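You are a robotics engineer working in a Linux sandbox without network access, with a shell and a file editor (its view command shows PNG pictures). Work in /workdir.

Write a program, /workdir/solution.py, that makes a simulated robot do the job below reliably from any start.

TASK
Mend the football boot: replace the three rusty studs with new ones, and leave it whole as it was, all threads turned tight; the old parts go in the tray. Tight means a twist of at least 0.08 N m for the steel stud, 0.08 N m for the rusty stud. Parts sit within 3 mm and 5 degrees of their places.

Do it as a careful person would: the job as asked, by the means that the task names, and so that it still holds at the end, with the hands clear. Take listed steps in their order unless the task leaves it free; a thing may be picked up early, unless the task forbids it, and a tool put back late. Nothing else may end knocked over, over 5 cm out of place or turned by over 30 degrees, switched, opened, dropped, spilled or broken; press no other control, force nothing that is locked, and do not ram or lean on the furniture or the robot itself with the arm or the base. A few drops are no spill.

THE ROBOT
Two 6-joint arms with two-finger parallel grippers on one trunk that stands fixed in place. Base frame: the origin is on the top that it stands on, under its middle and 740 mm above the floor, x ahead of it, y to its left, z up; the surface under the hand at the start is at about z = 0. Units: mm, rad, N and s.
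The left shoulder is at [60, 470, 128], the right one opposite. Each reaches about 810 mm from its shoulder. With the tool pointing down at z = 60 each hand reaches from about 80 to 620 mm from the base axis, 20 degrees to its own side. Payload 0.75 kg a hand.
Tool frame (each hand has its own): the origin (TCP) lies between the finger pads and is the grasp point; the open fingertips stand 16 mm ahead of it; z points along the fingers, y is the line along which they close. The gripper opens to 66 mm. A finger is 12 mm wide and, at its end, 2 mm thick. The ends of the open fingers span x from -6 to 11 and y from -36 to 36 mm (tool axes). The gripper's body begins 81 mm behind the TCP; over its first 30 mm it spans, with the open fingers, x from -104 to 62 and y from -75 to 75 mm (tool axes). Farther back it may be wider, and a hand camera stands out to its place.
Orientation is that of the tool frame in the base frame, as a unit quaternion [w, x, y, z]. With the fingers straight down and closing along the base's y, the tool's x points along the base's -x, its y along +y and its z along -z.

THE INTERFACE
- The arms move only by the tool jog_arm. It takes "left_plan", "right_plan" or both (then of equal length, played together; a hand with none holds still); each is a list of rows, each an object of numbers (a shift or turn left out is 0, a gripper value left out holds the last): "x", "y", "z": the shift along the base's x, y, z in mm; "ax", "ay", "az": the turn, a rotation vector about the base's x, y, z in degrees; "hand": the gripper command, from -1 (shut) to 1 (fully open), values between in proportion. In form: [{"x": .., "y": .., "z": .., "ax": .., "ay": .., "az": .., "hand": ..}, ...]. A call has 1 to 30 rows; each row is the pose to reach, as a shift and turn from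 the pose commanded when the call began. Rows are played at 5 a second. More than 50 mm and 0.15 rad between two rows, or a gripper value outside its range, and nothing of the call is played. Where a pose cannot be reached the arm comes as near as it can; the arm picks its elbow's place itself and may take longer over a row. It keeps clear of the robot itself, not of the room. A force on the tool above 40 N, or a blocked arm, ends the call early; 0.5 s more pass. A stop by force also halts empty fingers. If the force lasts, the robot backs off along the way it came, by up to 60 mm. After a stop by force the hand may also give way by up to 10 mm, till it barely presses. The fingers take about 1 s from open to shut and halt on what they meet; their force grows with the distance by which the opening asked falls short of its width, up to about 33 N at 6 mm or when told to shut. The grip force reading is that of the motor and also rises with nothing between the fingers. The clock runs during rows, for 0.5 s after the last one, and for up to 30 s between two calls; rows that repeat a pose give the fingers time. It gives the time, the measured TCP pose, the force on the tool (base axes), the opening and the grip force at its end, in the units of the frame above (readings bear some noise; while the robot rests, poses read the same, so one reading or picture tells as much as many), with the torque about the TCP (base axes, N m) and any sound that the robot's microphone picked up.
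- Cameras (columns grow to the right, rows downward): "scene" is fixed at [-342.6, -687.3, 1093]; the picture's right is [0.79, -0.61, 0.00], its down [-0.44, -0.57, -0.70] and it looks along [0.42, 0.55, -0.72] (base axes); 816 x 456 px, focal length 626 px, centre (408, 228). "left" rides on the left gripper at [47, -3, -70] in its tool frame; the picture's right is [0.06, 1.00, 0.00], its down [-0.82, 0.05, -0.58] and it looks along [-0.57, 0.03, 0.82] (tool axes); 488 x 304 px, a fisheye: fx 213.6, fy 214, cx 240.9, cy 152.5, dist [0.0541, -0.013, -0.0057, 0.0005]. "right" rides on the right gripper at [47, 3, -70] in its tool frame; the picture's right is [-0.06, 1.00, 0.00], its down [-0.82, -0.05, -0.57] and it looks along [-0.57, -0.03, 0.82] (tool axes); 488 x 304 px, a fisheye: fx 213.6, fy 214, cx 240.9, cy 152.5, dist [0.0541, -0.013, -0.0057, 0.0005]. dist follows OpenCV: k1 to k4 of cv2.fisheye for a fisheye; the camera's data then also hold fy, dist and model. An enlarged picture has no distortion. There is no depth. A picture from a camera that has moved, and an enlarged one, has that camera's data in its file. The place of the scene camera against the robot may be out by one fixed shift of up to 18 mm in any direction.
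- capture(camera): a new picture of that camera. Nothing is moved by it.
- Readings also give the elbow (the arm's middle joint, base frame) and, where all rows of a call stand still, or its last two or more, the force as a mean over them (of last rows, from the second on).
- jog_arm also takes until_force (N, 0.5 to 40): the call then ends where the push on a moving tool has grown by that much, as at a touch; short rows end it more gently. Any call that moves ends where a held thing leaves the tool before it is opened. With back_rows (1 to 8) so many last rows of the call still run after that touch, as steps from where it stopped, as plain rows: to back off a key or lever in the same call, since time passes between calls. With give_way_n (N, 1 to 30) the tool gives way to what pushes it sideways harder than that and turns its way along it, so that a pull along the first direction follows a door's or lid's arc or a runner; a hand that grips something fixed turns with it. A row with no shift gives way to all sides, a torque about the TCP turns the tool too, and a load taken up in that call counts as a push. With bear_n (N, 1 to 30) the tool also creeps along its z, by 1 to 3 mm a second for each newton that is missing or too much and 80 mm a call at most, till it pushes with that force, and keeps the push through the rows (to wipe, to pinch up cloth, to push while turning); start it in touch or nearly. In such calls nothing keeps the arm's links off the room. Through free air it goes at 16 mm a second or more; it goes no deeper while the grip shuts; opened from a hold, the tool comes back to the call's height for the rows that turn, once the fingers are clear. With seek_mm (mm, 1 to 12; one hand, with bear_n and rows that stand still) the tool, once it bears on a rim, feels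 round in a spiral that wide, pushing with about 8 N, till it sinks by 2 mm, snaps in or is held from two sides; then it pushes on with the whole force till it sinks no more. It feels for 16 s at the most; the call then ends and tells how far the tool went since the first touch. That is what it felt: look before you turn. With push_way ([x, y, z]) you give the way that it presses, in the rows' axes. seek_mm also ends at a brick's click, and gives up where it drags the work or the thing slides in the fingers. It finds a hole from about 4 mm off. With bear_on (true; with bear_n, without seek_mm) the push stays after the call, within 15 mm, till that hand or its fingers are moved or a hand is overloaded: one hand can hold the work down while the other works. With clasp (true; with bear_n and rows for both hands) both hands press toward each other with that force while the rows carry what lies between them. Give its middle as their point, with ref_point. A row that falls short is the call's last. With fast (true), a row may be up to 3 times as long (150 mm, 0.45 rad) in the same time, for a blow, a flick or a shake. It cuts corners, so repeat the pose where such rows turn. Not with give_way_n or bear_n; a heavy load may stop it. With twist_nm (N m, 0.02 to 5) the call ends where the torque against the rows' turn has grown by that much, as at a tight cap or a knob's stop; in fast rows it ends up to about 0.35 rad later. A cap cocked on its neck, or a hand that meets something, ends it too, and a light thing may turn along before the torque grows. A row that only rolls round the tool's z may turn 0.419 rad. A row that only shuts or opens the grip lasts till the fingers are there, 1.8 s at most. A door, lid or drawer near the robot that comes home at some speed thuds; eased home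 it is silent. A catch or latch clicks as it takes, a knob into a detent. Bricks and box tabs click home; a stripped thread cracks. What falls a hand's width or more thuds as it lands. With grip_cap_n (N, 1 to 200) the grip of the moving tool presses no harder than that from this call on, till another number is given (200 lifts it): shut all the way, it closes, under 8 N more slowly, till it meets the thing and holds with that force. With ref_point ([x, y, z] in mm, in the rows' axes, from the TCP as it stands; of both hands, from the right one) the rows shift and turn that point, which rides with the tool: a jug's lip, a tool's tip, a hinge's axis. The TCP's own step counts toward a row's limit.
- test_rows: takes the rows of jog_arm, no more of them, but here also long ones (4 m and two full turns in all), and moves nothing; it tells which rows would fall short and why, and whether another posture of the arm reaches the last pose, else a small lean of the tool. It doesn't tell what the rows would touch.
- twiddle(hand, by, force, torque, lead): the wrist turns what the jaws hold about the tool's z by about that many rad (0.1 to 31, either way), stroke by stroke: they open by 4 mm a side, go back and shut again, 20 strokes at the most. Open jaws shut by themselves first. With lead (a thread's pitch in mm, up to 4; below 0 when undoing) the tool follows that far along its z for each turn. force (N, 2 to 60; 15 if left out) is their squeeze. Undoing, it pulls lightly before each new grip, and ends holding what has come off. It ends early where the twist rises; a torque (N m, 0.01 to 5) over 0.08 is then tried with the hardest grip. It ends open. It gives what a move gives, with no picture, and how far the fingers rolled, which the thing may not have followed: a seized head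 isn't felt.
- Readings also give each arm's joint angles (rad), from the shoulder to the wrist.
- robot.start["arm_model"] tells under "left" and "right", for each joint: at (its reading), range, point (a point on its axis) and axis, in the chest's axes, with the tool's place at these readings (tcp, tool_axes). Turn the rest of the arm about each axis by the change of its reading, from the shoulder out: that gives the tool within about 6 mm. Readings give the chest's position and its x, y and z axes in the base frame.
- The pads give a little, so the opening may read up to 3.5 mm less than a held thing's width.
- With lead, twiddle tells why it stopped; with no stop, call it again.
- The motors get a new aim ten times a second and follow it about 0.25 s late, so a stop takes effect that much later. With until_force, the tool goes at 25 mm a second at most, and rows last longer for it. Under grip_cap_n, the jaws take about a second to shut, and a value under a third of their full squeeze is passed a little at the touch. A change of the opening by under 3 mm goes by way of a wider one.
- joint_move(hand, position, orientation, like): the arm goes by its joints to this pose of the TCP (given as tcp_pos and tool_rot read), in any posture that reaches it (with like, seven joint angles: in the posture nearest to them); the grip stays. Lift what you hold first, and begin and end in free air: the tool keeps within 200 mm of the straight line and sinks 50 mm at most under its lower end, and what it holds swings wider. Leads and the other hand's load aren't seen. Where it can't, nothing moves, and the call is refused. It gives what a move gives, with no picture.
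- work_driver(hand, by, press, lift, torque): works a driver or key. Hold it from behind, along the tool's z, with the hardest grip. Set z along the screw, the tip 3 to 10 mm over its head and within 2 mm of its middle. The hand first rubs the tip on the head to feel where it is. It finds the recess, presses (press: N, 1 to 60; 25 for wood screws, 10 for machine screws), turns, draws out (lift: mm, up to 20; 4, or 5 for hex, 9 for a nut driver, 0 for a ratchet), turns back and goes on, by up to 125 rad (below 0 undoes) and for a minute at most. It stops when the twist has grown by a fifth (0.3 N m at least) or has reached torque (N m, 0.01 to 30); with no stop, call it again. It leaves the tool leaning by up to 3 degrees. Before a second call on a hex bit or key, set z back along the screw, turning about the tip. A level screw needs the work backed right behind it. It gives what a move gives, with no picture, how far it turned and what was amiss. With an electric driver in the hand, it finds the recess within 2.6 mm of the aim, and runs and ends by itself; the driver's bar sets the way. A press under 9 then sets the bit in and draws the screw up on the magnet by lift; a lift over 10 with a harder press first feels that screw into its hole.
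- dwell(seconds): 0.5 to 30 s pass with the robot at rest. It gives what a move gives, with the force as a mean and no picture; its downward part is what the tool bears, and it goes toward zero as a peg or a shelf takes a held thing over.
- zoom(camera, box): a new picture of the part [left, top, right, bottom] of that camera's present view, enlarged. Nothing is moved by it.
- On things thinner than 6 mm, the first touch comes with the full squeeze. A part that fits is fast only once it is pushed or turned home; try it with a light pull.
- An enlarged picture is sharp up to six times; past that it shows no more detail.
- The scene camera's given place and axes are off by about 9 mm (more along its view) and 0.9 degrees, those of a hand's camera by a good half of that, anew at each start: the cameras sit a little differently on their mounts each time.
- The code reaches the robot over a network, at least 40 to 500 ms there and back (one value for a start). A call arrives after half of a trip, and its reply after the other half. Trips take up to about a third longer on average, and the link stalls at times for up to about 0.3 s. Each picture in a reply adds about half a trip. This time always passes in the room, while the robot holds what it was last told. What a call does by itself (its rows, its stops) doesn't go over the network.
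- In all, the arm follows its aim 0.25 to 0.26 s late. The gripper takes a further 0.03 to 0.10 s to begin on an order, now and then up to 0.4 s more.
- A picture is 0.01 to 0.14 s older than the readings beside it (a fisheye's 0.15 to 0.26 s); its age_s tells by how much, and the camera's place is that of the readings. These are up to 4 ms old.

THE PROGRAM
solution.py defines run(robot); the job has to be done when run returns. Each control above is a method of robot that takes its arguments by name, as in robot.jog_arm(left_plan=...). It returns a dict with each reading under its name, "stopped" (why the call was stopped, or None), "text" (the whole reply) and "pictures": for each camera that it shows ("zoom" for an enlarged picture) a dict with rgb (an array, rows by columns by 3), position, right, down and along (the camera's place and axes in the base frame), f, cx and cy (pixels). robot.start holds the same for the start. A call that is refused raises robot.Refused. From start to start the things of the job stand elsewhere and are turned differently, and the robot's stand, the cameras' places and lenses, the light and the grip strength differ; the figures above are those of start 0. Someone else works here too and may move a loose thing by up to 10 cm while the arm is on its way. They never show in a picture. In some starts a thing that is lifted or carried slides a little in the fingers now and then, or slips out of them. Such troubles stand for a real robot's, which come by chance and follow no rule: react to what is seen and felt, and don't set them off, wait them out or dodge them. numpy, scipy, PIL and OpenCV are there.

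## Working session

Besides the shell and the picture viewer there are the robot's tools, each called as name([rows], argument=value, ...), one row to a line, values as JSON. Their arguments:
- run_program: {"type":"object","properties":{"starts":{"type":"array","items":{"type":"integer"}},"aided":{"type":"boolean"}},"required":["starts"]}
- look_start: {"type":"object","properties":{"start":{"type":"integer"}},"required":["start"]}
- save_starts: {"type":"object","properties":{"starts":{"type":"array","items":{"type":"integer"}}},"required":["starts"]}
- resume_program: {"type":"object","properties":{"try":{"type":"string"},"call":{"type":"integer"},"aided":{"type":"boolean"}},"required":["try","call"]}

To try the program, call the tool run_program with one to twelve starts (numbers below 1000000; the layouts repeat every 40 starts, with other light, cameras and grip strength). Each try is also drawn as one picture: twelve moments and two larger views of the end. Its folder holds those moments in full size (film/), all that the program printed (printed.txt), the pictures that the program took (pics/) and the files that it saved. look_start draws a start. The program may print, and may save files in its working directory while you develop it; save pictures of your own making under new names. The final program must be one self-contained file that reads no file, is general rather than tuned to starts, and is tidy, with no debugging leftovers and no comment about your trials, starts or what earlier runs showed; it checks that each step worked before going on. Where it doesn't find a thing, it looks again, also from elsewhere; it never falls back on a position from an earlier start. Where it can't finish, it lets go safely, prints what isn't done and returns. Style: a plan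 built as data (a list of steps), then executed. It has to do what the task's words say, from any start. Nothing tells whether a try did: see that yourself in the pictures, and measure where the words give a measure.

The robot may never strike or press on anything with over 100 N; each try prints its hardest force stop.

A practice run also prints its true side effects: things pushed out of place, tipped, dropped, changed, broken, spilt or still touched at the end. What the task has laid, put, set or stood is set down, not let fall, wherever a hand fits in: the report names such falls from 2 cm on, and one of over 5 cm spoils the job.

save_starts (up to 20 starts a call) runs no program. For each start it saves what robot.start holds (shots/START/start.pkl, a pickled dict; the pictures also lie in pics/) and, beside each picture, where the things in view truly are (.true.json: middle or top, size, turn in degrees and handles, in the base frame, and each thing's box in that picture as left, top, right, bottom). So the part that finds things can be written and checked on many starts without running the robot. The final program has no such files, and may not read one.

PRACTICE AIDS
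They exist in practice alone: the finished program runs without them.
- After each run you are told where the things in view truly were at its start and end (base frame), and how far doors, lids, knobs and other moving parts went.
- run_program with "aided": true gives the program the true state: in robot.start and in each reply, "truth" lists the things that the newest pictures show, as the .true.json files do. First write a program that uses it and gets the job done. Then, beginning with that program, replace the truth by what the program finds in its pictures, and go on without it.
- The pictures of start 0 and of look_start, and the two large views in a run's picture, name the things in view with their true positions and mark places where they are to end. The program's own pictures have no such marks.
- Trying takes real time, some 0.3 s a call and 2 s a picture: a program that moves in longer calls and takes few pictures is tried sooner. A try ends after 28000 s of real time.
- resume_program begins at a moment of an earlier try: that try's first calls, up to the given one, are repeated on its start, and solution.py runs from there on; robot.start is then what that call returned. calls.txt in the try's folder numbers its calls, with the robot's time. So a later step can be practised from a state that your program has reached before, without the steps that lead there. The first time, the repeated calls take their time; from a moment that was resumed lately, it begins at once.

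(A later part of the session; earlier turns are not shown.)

```bash
cd /workdir && cat k_50*.py
```

```text
# ---------------------------------------------------------------------------------------------
# Recognising things in pictures.
# ---------------------------------------------------------------------------------------------

CELL = 2.5
GRID = np.stack(np.meshgrid(np.arange(-80, 680, CELL), np.arange(-620, 520, CELL), indexing="ij"), axis=-1)


def from_above(shot, image, height, unseen=0.0):
    """Lays a one-channel image of the shot onto the table's grid, at this height."""
    local = apply(inv(shot.camera), np.concatenate([GRID, np.full(GRID.shape[:2] + (1,), height)], axis=-1))
    at = shot.pixels(local)
    flat = np.clip(at - 0.5, -9, 9999).astype(np.float32)
    laid = cv2.remap(image.astype(np.float32), flat[..., 0], flat[..., 1], cv2.INTER_LINEAR)
    return np.where(shot.sees(at) & (local[..., 2] > 0), laid, unseen).astype(np.float32)


def best_places(evidence, outline, yaws, rim=10.0):
    """For each yaw, where a flat shape has the most evidence inside it and the least around it; best first."""
    half = int((norm(outline).max() + rim) / CELL) + 2
    places = []
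    for yaw in yaws:
        inside = np.zeros((2 * half + 1, 2 * half + 1), np.uint8)
        corners = outline @ turn([0, 0, yaw])[:2, :2].T / CELL + half
        cv2.fillPoly(inside, [np.round(corners[:, ::-1] * 16).astype(np.int32)], 1, shift=4)
        ring = (cv2.distanceTransform(1 - inside, cv2.DIST_L2, 5) <= rim / CELL) & (inside == 0)
        score = cv2.filter2D(evidence, -1, inside / inside.sum() - ring / ring.sum(), borderType=cv2.BORDER_CONSTANT)
        cell = np.unravel_index(score.argmax(), score.shape)
        places.append((score[cell], on_table(*GRID[cell], yaw)))
    return sorted(places, key=lambda place: -place[0])


def fit_boot(shot, boot, tight, bare, spread=(3, 3, 3, 1, 1, 1), search=10.0):
    """Where the picture shows the boot to be, starting within about `search` mm of the frame `boot`.

    Returns its frame, the share of its outline that lies on edges, and the covariance of the camera's pose against it.
    """
    eye = shot.camera[:3, 3]
    pivot, pixel = pose(place=eye), (eye[2] - SOLE_TOP + 30) / shot.focal[0]

    def frame_of(x):
        return pivot @ small_pose(x) @ inv(pivot) @ boot

    x, share, covariance = fit_outline(shot, lambda frame: boot_outline(shot, frame, tight, bare),
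                                       lambda x: inv(shot.camera) @ frame_of(x), np.zeros(6), spread,
                                       np.maximum(search / pixel / np.array([1, 2, 4, 8, 16]), 2))
    return frame_of(x), share, covariance


def search_boot(shot):
    """Like fit_boot, wherever the boot is: its sole is white, with darker things all around."""
    white = cv2.GaussianBlur(shot.rgb.min(axis=2).astype(np.float32), (0, 0), 1.0)
    dark, light = np.percentile(white[shot.hidden == 0], [40, 96])
    evidence = from_above(shot, ramp(white, dark, light + 1) - 0.4, SOLE_TOP - 2)
    best = best_places(evidence, SOLE_UPPER[:, :2], range(0, 360, 5))[0][1]
    fits = [fit_boot(shot, best @ pose(turn([0, 0, yaw])), (), (), (15, 15, 15, 3, 3, 4), 18) for yaw in (0, 180)]
    return fit_boot(shot, max(fits, key=lambda fit: fit[1])[0], range(len(SOCKETS)), (), (12, 12, 12, 3, 3, 3))


def redness(shot, points):
    """How much redder than blue the picture is at these points, as a log ratio; nan if they are hidden."""
    at = shot.project(points)
    if not shot.sees(at).all():
        return np.nan
    red, _, blue = np.log(np.median(shot.colours(at[None])[0], axis=0) + 5)
    return red - blue


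# -- things on the table, which is green

def tints(colours):
    """How green, how warm and how light colours are, as log ratios."""
    red, green, blue = np.moveaxis(np.log(colours + 5.0), -1, 0)
    return green - (red + blue) / 2, red - blue, (red + green + blue) / 3


def ramp(values, low, high):
    return np.clip((values - low) / (high - low), 0, 1).astype(np.float32)


class Paints:
    """For each pixel of a shot, from 0 to 1, how much it looks like the table, wood, the red tray and so on."""

    def __init__(self, shot, table_tint, blur=1.0):
        """The table's tint as this camera last saw it, if it did, serves where too little of the table shows."""
        green, warm, light = tint = tints(cv2.GaussianBlur(shot.rgb.astype(np.float32), (0, 0), blur))
        bare = (green > 0.1) & (np.abs(warm) < 0.4) & (light > 3.8) & (shot.hidden == 0)
        if table_tint is None and bare.sum() < 200:
            bare = shot.hidden == 0
        if table_tint is None or bare.mean() > 0.15:
            bare &= green > np.median(green[bare]) - 0.04
            table_tint = [np.median(values[bare]) for values in tint]
        else:
            bare &= False

        def beyond_table(values):
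            small = [cv2.resize(image.astype(np.float32), (61, 61), interpolation=cv2.INTER_AREA)
                     for image in (bare * values, bare)]
            local = cv2.GaussianBlur(small[0], (0, 0), 5) / (cv2.GaussianBlur(small[1], (0, 0), 5) + 0.02)
            return values - cv2.resize(local, values.shape[::-1])

        green, warm, light = (beyond_table(values - usual) for values, usual in zip(tint, table_tint))
        self.table_tint = table_tint
        self.red = ramp(warm, 0.3, 0.7) * ramp(-green, 0.35, 0.5)
        self.wood = ramp(warm, 0.25, 0.5) * ramp(green, -0.25, -0.18)
        self.rust = ramp(warm, 0.3, 0.6) * ramp(-green, 0.18, 0.25) * (1 - self.red)
        self.table = ramp(green, -0.085, -0.025) * ramp(-np.abs(warm), -0.4, -0.25) * ramp(light, -1.1, -0.7)
        self.grey = ramp(-green, 0.025, 0.085) * ramp(-np.abs(warm), -0.5, -0.3) * ramp(light, -0.9, -0.5)


def box_corners(half, rounding, heights):
    return np.array([[x * (half[0] - rounding), y * (half[1] - rounding), 0] + point for x in (-1, 1) for y in (-1, 1)
                     for point in rings([[rounding, height] for height in heights], 12 if rounding else 1)])


def warmer_inside(colours):
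    warm = tints(colours)[1]
    return (warm[:, :-4] - warm[:, 4:]) / 0.15


def redder_inside(colours):
    return -log_step(colours[..., 0]) / 0.15


# For each box: its half sizes, the corners of what shows clearly of it, and how that stands out.
BOXES = {"tray": (TRAY_HALF, box_corners(TRAY_HALF, 12, (0, 2 * TRAY_HALF[2])), warmer_inside),
         "block": (BLOCK_HALF, box_corners(BLOCK_HALF, 0, (2 * BLOCK_HALF[2],)), redder_inside)}


def find_box(shot, paint, half, corners, measure):
    """How sure it is, from 0 to 1, that a box of this paint shows, and its frame."""
    outline = half[:2] * [[1, 1], [1, -1], [-1, -1], [-1, 1]]
    score, guess = best_places(from_above(shot, paint, 1.5 * half[2]), outline, range(0, 180, 10))[0]
    if score < 0.3:
        return 0.0, None
    pixel = norm(shot.camera[:3, 3] - guess[:3, 3]) / shot.focal[0]
    x, share, _ = fit_outline(shot, lambda frame: [(*hull_outline(shot, frame, corners, 4), measure)],
                              lambda x: inv(shot.camera) @ guess @ pose(turn([0, 0, x[3]]), x[:3]),
                              np.zeros(4), [10, 10, 1.5, 8], np.maximum(np.array([12, 6, 3, 2]) / pixel, 2),
                              within=max(1.0, 0.8 / pixel))
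    return score * share, guess @ pose(turn([0, 0, x[3]]), x[:3])


def find_leaflet(shots, paints):
    """The frame of the leaflet, at the middle of its front foot with x to its back; None if none shows."""
    along, up = np.meshgrid(np.linspace(-0.94, 0.94, 9), np.linspace(0.04, 0.96, 6))
    edge = np.linspace(-0.94, 0.94, 16)
    samples = [np.c_[along.ravel(), up.ravel()], np.c_[edge, np.full(16, 0.025)], np.c_[edge, np.full(16, -0.03)],
               np.c_[np.repeat([-1.05, 1.05], 6), np.tile(np.linspace(0.05, 0.6, 6), 2)]]
    weights = np.concatenate([np.full(len(part), weight / len(part)) for part, weight in zip(samples, (1, 1, -1, -0.5))])
    along, up = np.vstack(samples).T
    points = np.c_[0 * up, along * LEAFLET_WIDTH / 2, up * LEAFLET_LENGTH] @ turn([0, LEAFLET_LEAN, 0]).T

    def frames(x):
        return pose(about(2, np.radians(x[:, 2])), np.c_[x[:, :2], 0 * x[:, 0]])

    def scores(x):
        total, seen = 0, 0
        for shot, paint in zip(shots, paints):
            local = apply(inv(shot.camera) @ frames(x), points)
            at = shot.pixels(local)
            visible = shot.sees(at) & (local[..., 2] > 0)
            at = np.clip(at, 0, shot.size - 1).astype(int)
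            total = total + visible * (paint.grey - paint.table)[at[..., 1], at[..., 0]]
            seen = seen + visible
        return total / (seen + 0.3) @ weights

    chance = np.random.default_rng(0)
    x = chance.uniform([220, -520, -40], [640, 520, 40], (3000, 3))
    for spread in (24, 16, 10, 6, 4, 2):
        best = x[np.argsort(-scores(x))[:20]]
        x = np.vstack([best, np.repeat(best, 25, axis=0) + spread * chance.normal(size=(500, 3)) * [0.6, 1.5, 0.2]])
    score = scores(x)
    return frames(x)[score.argmax()] if score.max() > 1.2 else None


# -- studs

RESTING_TILTS = (0, 38, 90, 114)     # on its shank, on shank and knurl, on its knurl, on its cone


def resting(place, yaw, tilt):
    """The frame of a stud that rests on a level surface with its middle over this place."""
    axes = turn([0, 0, yaw]) @ turn([0, tilt, 0])
    lowest = np.min(STUD_BODY @ axes[2])
    return pose(axes, np.asarray(place) - STUD_MIDDLE * axes[:, 2] * [1, 1, 0] - lowest * UP)


def stud_spots(shot, paints):
    """The pixels at which a patch of steel or rust of about a stud's size shows, and whether it is rust."""
    spots = []
    for paint, rusty in ((paints.grey, False), (paints.rust, True)):
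        patches = cv2.morphologyEx(((paint > 0.5) & (shot.hidden == 0)).astype(np.uint8), cv2.MORPH_OPEN,
                                   cv2.getStructuringElement(cv2.MORPH_ELLIPSE, (5, 5)))
        _, labels, stats, middles = cv2.connectedComponentsWithStats(patches)
        for label, middle in enumerate(middles[1:] + 0.5, 1):
            local = apply(inv(shot.camera), shot.on_level(middle, STUD_MIDDLE))
            area = stats[label, 4] * local[2] ** 3 / norm(local) / np.prod(shot.focal)
            if not 70 < area < 1400:
                continue
            parts = [middle]
            if area > 520:     # perhaps several studs that touch
                parts += list(kmeans(np.argwhere(labels == label)[:, ::-1] + 0.5, 2 + int(area > 850), 3, seed=0)[0])
            for part in parts:
                ring = shot.project(shot.on_level(part, STUD_MIDDLE) + rings([[22, 0]], 24))
                ring = ring[shot.sees(ring)].astype(int)
                if np.sum((paints.table + paints.wood + paints.red)[ring[:, 1], ring[:, 0]]) > 11:
                    spots.append((part, rusty))
    return spots


def hole_is_covered(shot, boot, socket):
    """Whether the shot has a view of a socket's middle, and there is no dark hole in it."""
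    hole, boss = (shot.project(apply(boot, [*SOCKETS[socket], SOCKET_TOP]) + rings(rims, 12))
                  for rims in ([[0, -2], [1.2, -2], [2.4, -2]], [[7, 0]]))
    darkest, around_it = shot.colours(hole[None])[..., 0].min(), np.percentile(shot.colours(boss[None])[..., 0], 75)
    return shot.sees(hole).all() and darkest > 0.5 * around_it


def sole_spots(shot, paints, boot):
    """The places at which the smooth sole is rough with edges, and whether there is rust; the roughest first."""
    smooth = np.zeros_like(shot.hidden)
    cv2.fillPoly(smooth, [shot.project(apply(boot, SOLE_UPPER - 4 * SOLE_OUTWARD)).astype(np.int32)], 1)
    smooth[shot.hidden > 0] = 0
    mm = shot.focal[0] / (shot.camera[2, 3] - SOLE_TOP)
    light = np.log(cv2.GaussianBlur(shot.rgb.min(axis=2).astype(np.float32), (0, 0), 0.6 * mm) + 12)
    disc = cv2.getStructuringElement(cv2.MORPH_ELLIPSE, (int(26 * mm) | 1,) * 2)
    rough, rust = (cv2.filter2D(smooth * image, -1, disc / disc.sum())
                   for image in (ramp(mm * np.hypot(*np.gradient(light)), 0.015, 0.04), paints.rust))
    while rough.max() > 0.3:
        row, column = np.unravel_index(rough.argmax(), rough.shape)
        cv2.circle(rough, (int(column), int(row)), int(16 * mm), 0, -1)
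        yield shot.on_level([column + 0.5, row + 0.5], SOLE_TOP + 11), rust[row, column] > 0.1


def fit_stud(shot, stud, axes, spread, search=2.0, with_shank=True):
    """Fits a stud's frame to the picture, starting within about `search` mm of it.

    `spread` is how far it may be shifted along and turned about these axes.
    Returns the frame and the share of its outline that lies on edges.
    """
    middle = pose(axes, apply(stud, STUD_MIDDLE * UP))
    pixel = norm(shot.camera[:3, 3] - middle[:3, 3]) / shot.focal[0]

    def frame_of(x):
        return middle @ small_pose(x) @ inv(middle) @ stud

    x, share, _ = fit_outline(shot, lambda frame: stud_outline(shot, frame, 1.0, with_shank),
                              lambda x: inv(shot.camera) @ frame_of(x), np.zeros(6), spread,
                              np.maximum(np.array([search, search / 2, 0.7, 0.6]) / pixel, 2), within=max(1.0, 0.3 / pixel))
    return frame_of(x), share


class StudSearch:
    """Tells how well a stud's edges and colour match a shot, for many shifts across the picture at once."""

    PIXELS_A_MM = 2.5
    BODY, AROUND = rings([[1.5, 25], [3, 20], [5, 14], [6, 9]], 8), 2.0

    def __init__(self, shot, paint, near):
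        self.shot = shot
        self.scale = self.PIXELS_A_MM * norm(shot.camera[:3, 3] - near) / shot.focal[0]

        def scaled(image):
            return cv2.resize(image.astype(np.float32), None, fx=self.scale, fy=self.scale, interpolation=cv2.INTER_AREA)

        down, right = np.gradient(2 * np.log(cv2.GaussianBlur(scaled(shot.rgb), (0, 0), 0.9) + 12), axis=(0, 1))
        edges = [ramp(contrast(right * np.cos(a) + down * np.sin(a)), 0.2, 1.3) for a in np.arange(8) * np.pi / 8]
        maps = np.where(scaled(shot.hidden) > 0, 0.4, edges + [scaled(paint), 1 - scaled(paint)])
        self.maps = np.pad(maps, ((0, 0), (1, 1), (1, 1)), constant_values=0.4)

    def best(self, stud, within):
        """The best score, from 0 to 1, of this frame shifted by up to so many mm, and the stud's middle's pixel then."""
        shot, frame = self.shot, inv(self.shot.camera) @ stud
        points, normals = (np.concatenate(part) for part in list(zip(*stud_outline(shot, frame)))[:2])
        rim, outward = hull_outline(shot, frame, STUD_BODY, 3)
        parts = [(shot.pixels(apply(frame, points)), np.round(np.arctan2(*normals.T[::-1]) / np.pi * 8) % 8, 0.6),
                 (shot.pixels(apply(frame, self.BODY)), 8, 0.2),
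                 (shot.pixels(apply(frame, rim)) + outward * self.AROUND * self.PIXELS_A_MM / self.scale, 9, 0.2)]
        steps = np.arange(-int(within * self.PIXELS_A_MM), within * self.PIXELS_A_MM)
        shifts = np.stack(np.meshgrid(steps, steps), axis=-1).reshape(-1, 2).astype(int)
        shifts, score = shifts[norm(shifts) <= steps[-1]], 0
        for at, layer, weight in parts:
            cell = np.clip((at * self.scale + 1).astype(int) + shifts[:, None], 0, np.array(self.maps.shape[:0:-1]) - 1)
            score = score + weight * self.maps[np.int_(layer), cell[..., 1], cell[..., 0]].mean(axis=1)
        return score.max(), shot.project(apply(stud, STUD_MIDDLE * UP)) + shifts[score.argmax()] / self.scale


def find_stud(shot, paint, guesses, within, axes=np.eye(3), spread=(3, 3, 3, 0.3, 0.3, 8), plane=UP):
    """Which of these frames, shifted by up to so many mm in a plane, shows a stud: how sure that is, and the frame."""
    search = StudSearch(shot, paint, guesses[0][:3, 3])
    found = sorted(((*search.best(guess, within), guess) for guess in guesses), key=lambda entry: -entry[0])
    fits, tried = [], []
    for _, pixel, guess in found:
        if len(fits) < 4 and all(angle(guess[:3, 2], axis) > 12 for axis in tried):
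            tried.append(guess[:3, 2])
            to_middle, ray = apply(guess, STUD_MIDDLE * UP) - shot.camera[:3, 3], shot.rays(pixel)
            across = ray if plane is None else plane
            frame, share = fit_stud(shot, shifted(guess, ray * (to_middle @ across) / (ray @ across) - to_middle), axes, spread)
            fits.append(((share + search.best(frame, 0.8)[0]) / 2, frame))
    return max(fits, key=lambda fit: fit[0])


def all_restings(place):
    return [resting(place, yaw, tilt) for tilt in RESTING_TILTS for yaw in range(0, 360, 10 if tilt else 360)]
```

```bash
cd /workdir && cat k_60*.py
```

```text
# ---------------------------------------------------------------------------------------------
# Moving about and looking around.
# ---------------------------------------------------------------------------------------------

OLD_STUDS = 3
SURE, CLEAR = 0.66, 0.77      # the scores from which a stud counts as seen, and its pose as beyond doubt


class Lookout:
    """The two arms and what is known of the table. One arm is out at a time, the other one waits aside."""

    def __init__(self, robot):
        self.arms = [Arm(robot, "right"), Arm(robot, "left")]
        self.room = Room([arm.chain.shoulder for arm in self.arms])
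        self.out = list(self.arms)
        self.sureness = {"tray": 0.0, "block": 0.0}
        self.seen_in_tray = 0
        self.last_seen = None     # where to look first for what is missing

    # -- moving

    def travel(self, arm, joints):
        """Takes an arm to these joint angles through free air."""
        for other in [other for other in self.out if other is not arm]:
            self.park(other)
        self.out = [arm]
        self.go(arm, joints)

    def go(self, arm, joints):
        stops = self.room.way(arm, joints)
        if stops is None:
            raise NoWay(f"the {arm.name} arm finds no free way")
        path = [q for a, b in zip(stops, stops[1:]) for q in np.linspace(a, b, arm.rows_between(a, b) + 1)[1:]]
        if not arm.follow(path):
            raise Trouble(f"the {arm.name} arm was stopped: {arm.stopped}")

    def park(self, arm):
        self.go(arm, arm.parked)
        self.out = [other for other in self.out if other is not arm]

    def viewpoint(self, arm, target, eyes, costs=0.0, without=None):
        """The cheapest joint angles that put the camera at one of `eyes`, with the target clear of the fingers."""
        axes = axes_along(target - eyes)[:, None] @ AROUND[::2, :3, :3] @ turn([0, 19 if arm.hold is None else 10, 0])
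        joints = arm.joints_for(pose(axes, eyes[:, None] - axes @ arm.mount[:3, 3]))
        cost = norm((joints - arm.joints) * [0.3, 0.3, 0.3, 0.3, 0.3, 0.15]) + 0.5 * np.abs(joints[..., 3])
        cost = np.where(arm.chain.slack(joints) > 0.08, cost + np.reshape(costs, (-1, 1)), np.inf)
        if self.room.surveyed and target[2] < SOLE_TOP:
            cost[~self.room.in_sight(eyes, target, without)] = np.inf
        joints, cost = joints.reshape(-1, 6), cost.ravel()
        order = np.argsort(cost)[:np.isfinite(cost).sum()]
        for first in range(0, len(order), 100):
            some = order[first:first + 100]
            free = some[self.room.clearance(arm, joints[some], FULL_OPENING, load=arm.hold) > 15]
            if len(free):
                return joints[free[0]]
        return None

    def look_from(self, arm, target, eye, without=None):
        """Aims an arm's camera at the target, from `eye` or as near to it as it gets."""
        shifts = np.stack(np.meshgrid(*[np.arange(-135, 136, 45)] * 2, [0, 25, 50]), axis=-1).reshape(-1, 3)
        joints = self.viewpoint(arm, np.asarray(target, float), np.add(eye, shifts), norm(shifts) / 40, without)
        try:
            if joints is not None:
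                self.travel(arm, joints)
        except NoWay:
            return False
        return joints is not None

    # -- the boot, which also shows each arm what its readings are off by

    def fix(self, arm, points=SOLE_UPPER):
        """Looks at these points of the boot and corrects the arm's idea of where it is.

        Returns the shot, and where the boot then lies by that arm's reckoning.
        """
        room = self.room
        tight = [stud.socket for stud in room.studs if stud.tight]
        if room.surveyed:
            shot = arm.look_at(apply(room.boot, points))
            found, share, covariance = fit_boot(shot, room.boot, tight, room.bare_sockets())
            for x, y in ((6, 0), (-6, 0), (0, 6), (0, -6)) if share < 0.75 else ():
                guess = shifted(room.boot, shot.camera[:3, :3] @ [x, y, 0])
                found, share, covariance = max((found, share, covariance), fit_boot(shot, guess, tight, room.bare_sockets()),
                                               key=lambda fit: fit[1])
        else:
            shot = arm.look_at(apply(room.boot, points), 25)
            found, share, covariance = search_boot(shot)
        eye = inv(found) @ shot.camera
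        DBG('fix', arm, shot, eye @ inv(arm.mount), share, covariance, tight, room)
        if share < 0.65:
            return None, None
        arm.fixes.append((arm.read, eye, covariance))
        arm.error = least_squares(arm.misfit, arm.error, loss="soft_l1", args=(room.boot,)).x
        shot.camera = arm.tool @ arm.mount
        return shot, shot.camera @ inv(eye)

    def ready(self):
        for arm in self.arms:
            arm.take_aim()
            arm.grip(FULL_OPENING)
            self.park(arm)
        for arm in self.arms:
            for x, y in ((None, None), (330, 380), (250, 300), (380, 470)):
                if x is not None:
                    self.look_from(arm, [x, -arm.chain.sign * y, 0], [x, -arm.chain.sign * y, 385])
                if arm.calibrate_camera():
                    break
            else:
                raise Trouble(f"the {arm.name} camera did not make out its fingers")

    def find_boot(self):
        arm = self.arms[0]
        for x, y in ((220, 0), (280, -60), (160, -60), (240, 120), (240, -200)):
            if not self.look_from(arm, [x + 10, y + 20, SOLE_TOP], [x, y - 70, 420]):
                continue
            found, share, _ = search_boot(arm.picture([94, 2, 394, 302]))
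            if share > 0.7:
                self.room.boot = on_table(*apply(found, SOLE_TOP * UP)[:2], yaw_of(found))
                return
        raise Trouble("the boot was not found")

    def learn_arms(self):
        """Views the boot from several sides with each arm, and settles where it is and what is rusty."""
        room, reds = self.room, []
        room.studs = [Stud(room.standing_in(k, 0), False, k) for k in range(len(SOCKETS))]
        middle = apply(room.boot, [0, 0, SOLE_TOP])
        for arm in self.arms:
            arm.fixes = []
            for x, y in ((0, 60), (-110, 110), (90, 130), (-20, 200), (0, -20), (60, 60), (-60, 40)):
                if len(arm.fixes) < 4 and self.look_from(arm, middle, np.r_[middle[:2] + [x, -arm.chain.sign * y], 385]):
                    shot, boot = self.fix(arm)
                    if shot is not None:
                        reds.append([redness(shot, apply(boot, seat(k) + rings([[2, 21]], 8))) for k in range(len(SOCKETS))])
            if len(arm.fixes) < 2:
                raise Trouble(f"the {arm.name} camera did not make out the boot")
        count = len(Arm.ERROR_SPREAD)
        x = np.r_[self.arms[0].error, self.arms[1].error, room.boot[:2, 3], yaw_of(room.boot)]
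        x = least_squares(lambda x: np.concatenate([arm.misfit(x[k * count:(k + 1) * count], on_table(*x[-3:]))
                                                    for k, arm in enumerate(self.arms)]), x, loss="soft_l1").x
        self.arms[0].error, self.arms[1].error, room.boot = x[:count], x[count:-3], on_table(*x[-3:])
        red = np.nanmedian(reds, axis=0)
        room.studs = [Stud(room.standing_in(k, 0), red[k] > np.nanmin(red) + 0.5, k) for k in range(len(SOCKETS))]
        if sum(stud.rusty for stud in room.studs) != OLD_STUDS:
            raise Trouble("the rusty studs were not told from the others")

    # -- the table

    def stud_near(self, place, within):
        near = [stud for stud in self.room.studs if norm(place - stud.middle) < within]
        return min(near, key=lambda stud: norm(place - stud.middle), default=None)

    def close_look(self, arm, middle, rusty, within, guesses, plane=UP, known=()):
        """Enlarges a place; how sure it is that a stud rests within so many mm of it, and that stud's frame."""
        shot = arm.look_at(around(middle, within + 20), 0)
        shot.hide_things([*self.room.in_front_of(middle), *known])
        if not shot.sees(shot.project(middle), 20):
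            return 0.0, None
        paints = Paints(shot, arm.table_tint, 1.5)
        sure, frame = find_stud(shot, paints.rust if rusty else paints.grey, guesses, within, plane=plane)
        DBG('stud', arm, shot, sure, frame)
        return sure, frame

    def wide_look(self, arm):
        shot = arm.picture([114, 0, 374, 260])
        shot.hide_things(self.room.in_front_of(np.zeros(3)))
        paints = Paints(shot, arm.table_tint)
        arm.table_tint = paints.table_tint
        DBG('wide', arm, shot, self.room)
        return shot, paints

    def scan(self, arm):
        """Takes in the tray, the block and the loose studs that the camera has before it."""
        room = self.room
        shot, paints = self.wide_look(arm)
        for name, paint, enough in (("tray", paints.red, 0.55), ("block", paints.wood, 0.75)):
            sure, frame = find_box(shot, paint, *BOXES[name])
            DBG('box', arm, name, '%.2f' % sure, frame is not None and frame[:3, 3])
            if sure > max(self.sureness[name], 0.25) and self.sureness[name] < enough or name == "tray" and sure > enough:
                self.sureness[name] = sure
                setattr(room, name, on_table(*frame[:2, 3], yaw_of(frame)))
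                if name == "tray":
                    room.studs = [stud for stud in room.studs if not stud.in_tray]
        self.note_studs(arm, shot, paints)
        self.seen_in_tray = max(self.seen_in_tray, sum(stud.in_tray and stud.rusty for stud in room.studs))
        return shot, paints

    def note_studs(self, arm, shot, paints):
        """Looks closely wherever a stud seems to have come or gone."""
        room, eye, spots = self.room, shot.camera[:3, 3], []
        for pixel, rusty in stud_spots(shot, paints):
            place = shot.on_level(pixel, STUD_MIDDLE + room.level(shot.on_level(pixel, 25)))
            if angle(eye - place, UP) < 40 and not lies_over(place, room.boot @ PLATE, PLATE_HALF):
                spots.append((place, rusty))
        for stud in [stud for stud in room.studs if stud.middle[2] < SOLE_TOP]:
            in_view = shot.sees(shot.project(stud.middle + rings([[18, 0]], 8)), 8).all() and angle(eye - stud.middle, UP) < 30
            if in_view and room.in_sight(eye[None], stud.middle, stud)[0]:
                if all(norm(place - stud.middle) > 14 for place, _ in spots):
                    spots.append((stud.middle, stud.rusty))
                    room.studs.remove(stud)
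        for place, rusty in spots:
            if self.stud_near(place, 9) is None:
                sure, frame = self.close_look(arm, place, rusty, 8, all_restings(np.r_[place[:2], room.level(place)]))
                known = self.stud_near(apply(frame, STUD_MIDDLE * UP), 15.5) if sure > SURE else None
                if sure > (SURE if known is None else CLEAR):
                    room.studs = [stud for stud in room.studs if stud is not known] + [known or Stud(frame, rusty)]
                    room.studs[-1].frame, room.studs[-1].in_tray = frame, room.in_tray(place)

    def scan_sole(self, arm):
        """Takes in studs that have fallen onto the sole or into a socket."""
        room = self.room
        shot, boot = self.fix(arm)
        if shot is None:
            return
        unsure = [k for k in room.bare_sockets() if hole_is_covered(shot, boot, k)]
        known = [apply(boot, BOSS + seat(k)) for k in range(len(SOCKETS)) if k not in unsure]
        known += [apply(stud.frame, STUD_HEAD) for stud in room.studs if stud.middle[2] > SOLE_TOP]
        shot.hide_things([*known, apply(boot, STRAP_BODY)])
        for place, rusty in sole_spots(shot, Paints(shot, arm.table_tint), boot):
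            sockets = {k: room.standing_in(k, boot=boot) for k in unsure if norm(apply(boot, seat(k)) - place) < 20}
            if self.stud_near(place, 15) is None:
                guesses = all_restings(np.r_[place[:2], SOLE_TOP]) + list(sockets.values())
                sure, frame = self.close_look(arm, place, rusty, 12, guesses, known=known)
                if sure > SURE and self.stud_near(apply(frame, STUD_MIDDLE * UP), 15.5) is None:
                    stud = Stud(frame, rusty)
                    for k, standing in sockets.items():
                        if norm(stud.middle - apply(standing, STUD_MIDDLE * UP)) < 7 and angle(frame[:3, 2], UP) < 15:
                            stud.frame, stud.socket = room.standing_in(k), k
                    room.studs.append(stud)

    def look_down_at(self, arm, place, height):
        """Scans the table, or the sole, around a place from this far above it, if the arm gets a view of it."""
        on_sole = place[2] > SOLE_TOP - 1
        place = place if on_sole else place * [1, 1, 0]
        there = self.look_from(arm, place if on_sole else place + 40 * UP, place + height * UP)
        if there:
            if arm.stud is None:
                arm.grip(FULL_OPENING)
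            (self.scan_sole if on_sole else self.scan)(arm)
        return there

    def tray_is_there(self, arm):
        """Whether what shows of the tray's place is red, and what shows of its surroundings is not."""
        shot, paints = self.wide_look(arm)
        flat = np.stack(np.meshgrid(*[np.linspace(-1.6, 1.6, 33)] * 2), axis=-1).reshape(-1, 2)
        local = apply(inv(shot.camera) @ self.room.tray, np.c_[flat * TRAY_HALF[:2], np.full(len(flat), 2 * TRAY_HALF[2])])
        at = shot.pixels(local)
        shown = shot.sees(at) & (local[:, 2] > 0)
        column, row = at[shown].astype(int).T
        red, extent = (paints.red + paints.rust)[row, column] > 0.5, np.abs(flat[shown]).max(axis=1)
        wrong = np.sum(~red[extent < 0.75]) + np.sum(red[extent > 1.3])
        DBG('traycheck', arm, np.sum(extent < 0.75), np.sum(~red[extent < 0.75]), np.sum(extent > 1.3), np.sum(red[extent > 1.3]))
        return wrong < 8

    def survey(self):
        """Looks over the whole table from above."""
        room, (x, y) = self.room, self.room.boot[:2, 3]
        right, left = self.arms
        views = []
        for arm, x, y in ((left, x - 110, 230), (left, x + 100, 230), (right, x + 100, y - 20), (right, x - 100, y - 20),
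                          (right, 150, -230), (right, 340, -250), (right, 230, -420)):
            if self.look_from(arm, [x, y, 0], [x, y, 385]):
                views.append(self.scan(arm))
        room.leaflet = find_leaflet(*zip(*views))
        room.surveyed, self.last_seen = True, room.boot[:3, 3]
```

```bash
cd /workdir && cat k_70*.py
```

```text
# ---------------------------------------------------------------------------------------------
# Handling studs.
# ---------------------------------------------------------------------------------------------

class Hands(Lookout):

    def __init__(self, robot):
        super().__init__(robot)
        self.attempt = None     # the arm and the pose of its tool at which the present step grips or lets go

    def shut_on(self, arm, stud):
        arm.grip(0)
        if not arm.holds_stud:
            DBG('at', arm, 'gripped', arm.tool)
            if arm.opening <= STUD_WIDTHS[0]:
                self.lose(stud)
            raise Trouble("the fingers missed the stud")

    def socket_fix(self, arm, socket, bare=False):
        """Where the boot lies by the arm's reckoning, from a look at this socket and its surroundings."""
        shot, boot = self.fix(arm, seat(socket) + rings([[85, 0]], 12))
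        if boot is None:
            raise Trouble("the sole was not made out from near")
        if bare and hole_is_covered(shot, boot, socket):
            self.last_seen = apply(boot, seat(socket))
            raise Trouble("something covers the socket")
        return boot

    def see_held(self, arm, pushed=False):
        """Finds how the stud sits in the fingers. It may have slid; it seldom turns there unless it is pushed."""
        shot = arm.look_at(apply(arm.tool, around(apply(arm.hold, STUD_MIDDLE * UP), 22)), 0, hide_load=False)
        tool, paints, band = arm.tool, Paints(shot, arm.table_tint, 1.5), pose(place=apply(arm.hold, STUD_BAND * UP))

        def find(slants, leeway):
            guesses = [tool @ band @ pose(turn([0, slant, 0])) @ inv(band) @ arm.hold for slant in slants]
            return find_stud(shot, paints.rust if arm.stud.rusty else paints.grey, guesses, 5, tool[:3, :3],
                             (3, 0.5, 3, 0.2, leeway, 0.2), None)

        sure, frame = find([0], 0.2)
        if pushed or sure < CLEAR:
            other = find(range(-45, 46, 5), 6)
            sure, frame = other if other[0] > sure + (0 if pushed else 0.06) else (sure, frame)
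        DBG('held', arm, shot, sure, frame)
        if sure < 0.55:
            raise Trouble("the stud in the fingers was not made out")
        arm.hold = inv(tool) @ frame

    def see_loose(self, arm, stud):
        """The frame of a stud that the open fingers are about to take, by the arm's reckoning."""
        if stud.socket is not None:
            return self.room.standing_in(stud.socket, boot=self.socket_fix(arm, stud.socket))
        place, middle, axis = stud.middle, pose(place=stud.middle), stud.frame[:3, 2]
        guesses = [middle @ pose(turn([0, 0, yaw])) @ inv(middle) @ stud.frame for yaw in range(-20, 21, 10)]
        sure, frame = self.close_look(arm, place, stud.rusty, 12, guesses, None)
        if sure < CLEAR:
            other = self.close_look(arm, place, stud.rusty, 12, all_restings(np.r_[place[:2], self.room.level(place)]), None)
            sure, frame = other if other[0] > sure + 0.06 else (sure, frame)
        if sure < SURE - 0.08:
            self.lose(stud)
            raise Trouble("a stud is not where it was")
        stud.frame = frame
        if angle(axis, frame[:3, 2]) > 35 or abs(angle(axis, UP) - angle(frame[:3, 2], UP)) > 15:
            self.attempt = None
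            raise Trouble("a stud lies otherwise than it seemed")
        return frame

    def lose(self, stud):
        if stud in self.room.studs:
            self.room.studs.remove(stud)
        self.last_seen = stud.middle

    def lift_off(self, arm, stud, frame):
        """Tries the gripped stud with a light pull, and lifts it if it is free."""
        low = arm.tool
        arm.slide(shifted(low, 9 * UP), 3)
        DBG('at', arm, 'pulled', low)
        if arm.tool[2, 3] < low[2, 3] + 2.5 or not arm.holds_stud:
            arm.take_aim()
            return False
        self.room.studs.remove(stud)
        arm.stud, arm.hold = stud, inv(low) @ frame
        stud.socket, stud.threaded = None, False
        arm.slide(shifted(low, HOVER * UP), 10)
        self.see_held(arm)
        return True

    def let_go(self, arm):
        """Opens the fingers without pushing the stud aside, and draws them back."""
        arm.take_aim()
        arm.grip(OPENING)
        arm.stud = arm.hold = None
        DBG('at', arm, 'released', arm.tool)
        arm.slide(backed_off(arm.tool), 10)

    def come_to_grip(self, arm, stud, tool, opening):
        """Sets the open fingers about a loose stud. Returns its frame by the arm's reckoning."""
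        if stud not in self.room.studs:
            raise Trouble("a stud is not where it was")
        hold = inv(tool) @ stud.frame
        self.attempt = arm, tool
        arm.grip(opening)
        self.travel(arm, arm.joints_for(backed_off(tool)))
        tool = lined_up(tool, hold, self.see_loose(arm, stud))
        arm.slide(backed_off(tool, 22), 10)
        frame = self.see_loose(arm, stud)
        arm.ease_in(lined_up(tool, hold, frame))
        return frame

    def pick(self, arm, stud, slant):
        """Picks a loose stud off the table or out of a socket."""
        tool = cheapest(*reaches(self.room, arm, stud.frame, hold_at(slant)[None], stud))
        frame = self.come_to_grip(arm, stud, tool, OPENING)
        self.shut_on(arm, stud)
        if not self.lift_off(arm, stud, frame):
            stud.threaded = stud.socket is not None
            raise Trouble("the stud did not come along")

    def drag(self, arm, stud, tool, move):
        """Pinches a stud that has no room for a good grip, and drags it into the open."""
        self.come_to_grip(arm, stud, tool, PINCH_OPENING)
        self.room.shunned.append(self.attempt)     # should the stud stay behind, the next pinch is another one
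        self.lose(stud)
        low = arm.tool
        try:
            arm.grip(0, grip_cap_n=10)
            DBG('at', arm, 'pinched', low)
            if arm.opening > 4:
                self.last_seen = self.last_seen + move[:3]
                arm.slide(shifted(low, DRAG_HEIGHT * UP), 3)
                arm.slide(shifted(moved_by(low, move), DRAG_HEIGHT * UP), 5, until_force=15)
                DBG('at', arm, 'dragged', moved_by(low, move))
                arm.slide(shifted(arm.tool, (low[2, 3] - arm.tool[2, 3]) * UP), 3)
        finally:
            arm.take_aim()
            arm.grip(PINCH_OPENING, grip_cap_n=200)
        arm.slide(backed_off(arm.tool), 10)

    def stands_fast(self, arm):
        """Whether the held stud stays put when it is pushed down and to three sides."""
        middle, places = arm.tool, []
        for push in rings([[4, -3]], 3):
            arm.slide(shifted(middle, push))
            places.append((arm.tool @ arm.hold)[:3, 3])
            if norm(np.ptp(places, axis=0)) > 1.8:
                break
        DBG('yield', arm, np.ptp(places, axis=0))
        return norm(np.ptp(places, axis=0)) <= 1.8

    def put_in(self, arm, socket):
        """Stands the held stud in a socket, on the start of its thread."""
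        room, stud = self.room, arm.stud
        tool = cheapest(*reaches(room, arm, room.standing_in(socket), arm.hold[None]))
        self.attempt = arm, tool
        self.travel(arm, arm.joints_for(shifted(tool, HOVER * UP)))
        for attempt in range(4):
            for height in (14, 4):
                self.see_held(arm, attempt > 0 and height > 4)
                place = room.standing_in(socket, boot=self.socket_fix(arm, socket, height > 4))
                tool = lined_up(arm.tool, arm.hold, shifted(place, height * UP))
                arm.slide(tool, 0.6 * height)
            arm.settle(tool, 1.0, 4, arm.hold[:3, 3])
            DBG('at', arm, 'above', tool)
            arm.slide(shifted(tool, -6.5 * UP), 1.2)
            DBG('at', arm, 'pressed', shifted(tool, -4 * UP))
            fast = self.stands_fast(arm)
            off = apply(inv(place), (arm.tool @ arm.hold)[:3, 3])
            DBG('off', arm, off)
            if fast and norm(off[:2]) < 4:
                stud.frame, stud.socket = room.standing_in(socket), socket
                room.studs.append(stud)
                return self.let_go(arm)
            arm.take_aim()
            arm.slide(shifted(arm.tool, HOVER * UP), 10)
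        raise Trouble("the stud does not find the hole")

    def come_to_lay(self, arm, places):
        """Carries the held stud to just above the best of these places; returns the tool's pose with the stud down."""
        self.see_held(arm)
        tool = cheapest(*layings(self.room, arm, arm.hold, places))
        self.attempt = arm, tool
        self.travel(arm, arm.joints_for(shifted(tool, HOVER * UP)))
        return tool

    def set_down(self, arm, tool):
        """Lowers the held stud till it touches, lets go and looks where it has come to rest."""
        arm.slide(shifted(tool, 10 * UP), 10)
        for _ in range(3):
            arm.slide(shifted(tool, -8 * UP), 3, until_force=4)
            DBG('at', arm, 'laid', tool)
            if arm.tool[2, 3] < tool[2, 3] + 6:
                break
        self.last_seen, self.attempt = (arm.tool @ arm.hold)[:3, 3], None
        self.let_go(arm)
        self.look_down_at(arm, self.last_seen, 260)

    def lay_in_tray(self, arm):
        room, before = self.room, self.seen_in_tray
        self.look_down_at(arm, room.tray[:3, 3], 330)
        tool = self.come_to_lay(arm, apply(room.tray, TRAY_PLACES))
        if not self.tray_is_there(arm):
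            self.last_seen, room.tray, self.sureness["tray"] = room.tray[:3, 3], None, 0.0
            raise Trouble("the tray is not where it was")
        self.set_down(arm, tool)
        if self.seen_in_tray <= before:
            raise Trouble("the stud does not show in the tray")

    def lay_aside(self, arm):
        """Sets the held stud down on an open part of the table, to be gripped anew."""
        places = np.array([[x, -arm.chain.sign * y, 0] for x in range(120, 421, 50) for y in range(0, 401, 50)], float)
        self.set_down(arm, self.come_to_lay(arm, places[self.room.distance(places + STUD_MIDDLE * UP) > 45]))

    def come_to_turn(self, arm, socket, last_joint):
        """Sets the open fingers about a socket's stud, from straight above."""
        room = self.room
        tool = turning_pose(arm, room.standing_in(socket, 0), last_joint)
        self.attempt = arm, tool
        arm.grip(OPENING)
        self.travel(arm, arm.joints_for(backed_off(tool)))
        tool = turning_pose(arm, room.standing_in(socket, 0, self.socket_fix(arm, socket)), last_joint)
        arm.slide(backed_off(tool, 22))
        arm.ease_in(tool)
        return tool

    def unscrew(self, arm, socket):
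        """Turns a stud out and lifts it off."""
        stud = self.room.stud_in(socket)
        tool = self.come_to_turn(arm, socket, arm.chain.sign * STROKE / 2)
        sure_strokes, stud.tight = 6 * stud.tight, False
        for stroke in range(12):
            self.shut_on(arm, stud)
            arm.roll(-STROKE)
            if stroke >= sure_strokes and self.lift_off(arm, stud, lined_under(arm.tool, tool)):
                return
            arm.grip(OPENING)
            arm.roll(STROKE)
            arm.settle(tool, 1.5)
        raise Trouble("the stud does not come out")

    def height_of(self, arm, socket):
        """How far a stud stands out of its socket, as seen from near."""
        home = self.room.standing_in(socket, 0, self.socket_fix(arm, socket))
        shot = arm.look_at(apply(home, around(STUD_MIDDLE * UP, 24)), 0)
        fits = [fit_stud(shot, shifted(home, height * UP), np.eye(3), (0.2, 0.2, 2, 0.1, 0.1, 0.1), with_shank=False)
                for height in (0, 2.5, 5)]
        frame, share = max(fits, key=lambda fit: fit[1])
        DBG('stud', arm, shot, share, frame)
        DBG('height', arm, apply(inv(home), frame[:3, 3]))
        return apply(inv(home), frame[:3, 3])[2] if share > 0.5 else np.nan

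    def screw_in(self, arm, socket):
        """Turns a stud home and tight."""
        stud, start = self.room.stud_in(socket), -arm.chain.sign * STROKE / 2
        tool = self.come_to_turn(arm, socket, start)
        stud.threaded, seated = True, False
        for _ in range(14):
            self.shut_on(arm, stud)
            if seated:
                arm.roll(1.0, 0.1)
            else:
                arm.slide(shifted(arm.tool, -2 * UP))
                stopped = not arm.roll(STROKE, twist_nm=0.15)
            twist = -arm.moment @ arm.tool[:3, 2]
            DBG('rolled', arm, tool, twist)
            arm.take_aim()
            arm.grip(OPENING)
            if seated and twist > 0.13:
                break
            seated = not seated and (stopped or twist > 0.12)
            arm.roll(arm.chain.sign * (start - arm.joints[5]))
            arm.settle(tool, 1.5)
        else:
            raise Trouble("the stud does not get tight")
        arm.slide(backed_off(arm.tool), 10)
        if not self.height_of(arm, socket) < 1.5:
            raise Trouble("the stud is not home")
        stud.tight, stud.frame = True, self.room.standing_in(socket, 0)


def lined_under(tool, turning):
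    """The frame of a stud that stands loose in its socket under the turning tool."""
    return pose(place=np.r_[apply(tool, [0, 0, TIP])[:2], turning[2, 3] - TIP - TURNING_HEIGHT + THREAD_LENGTH])
```

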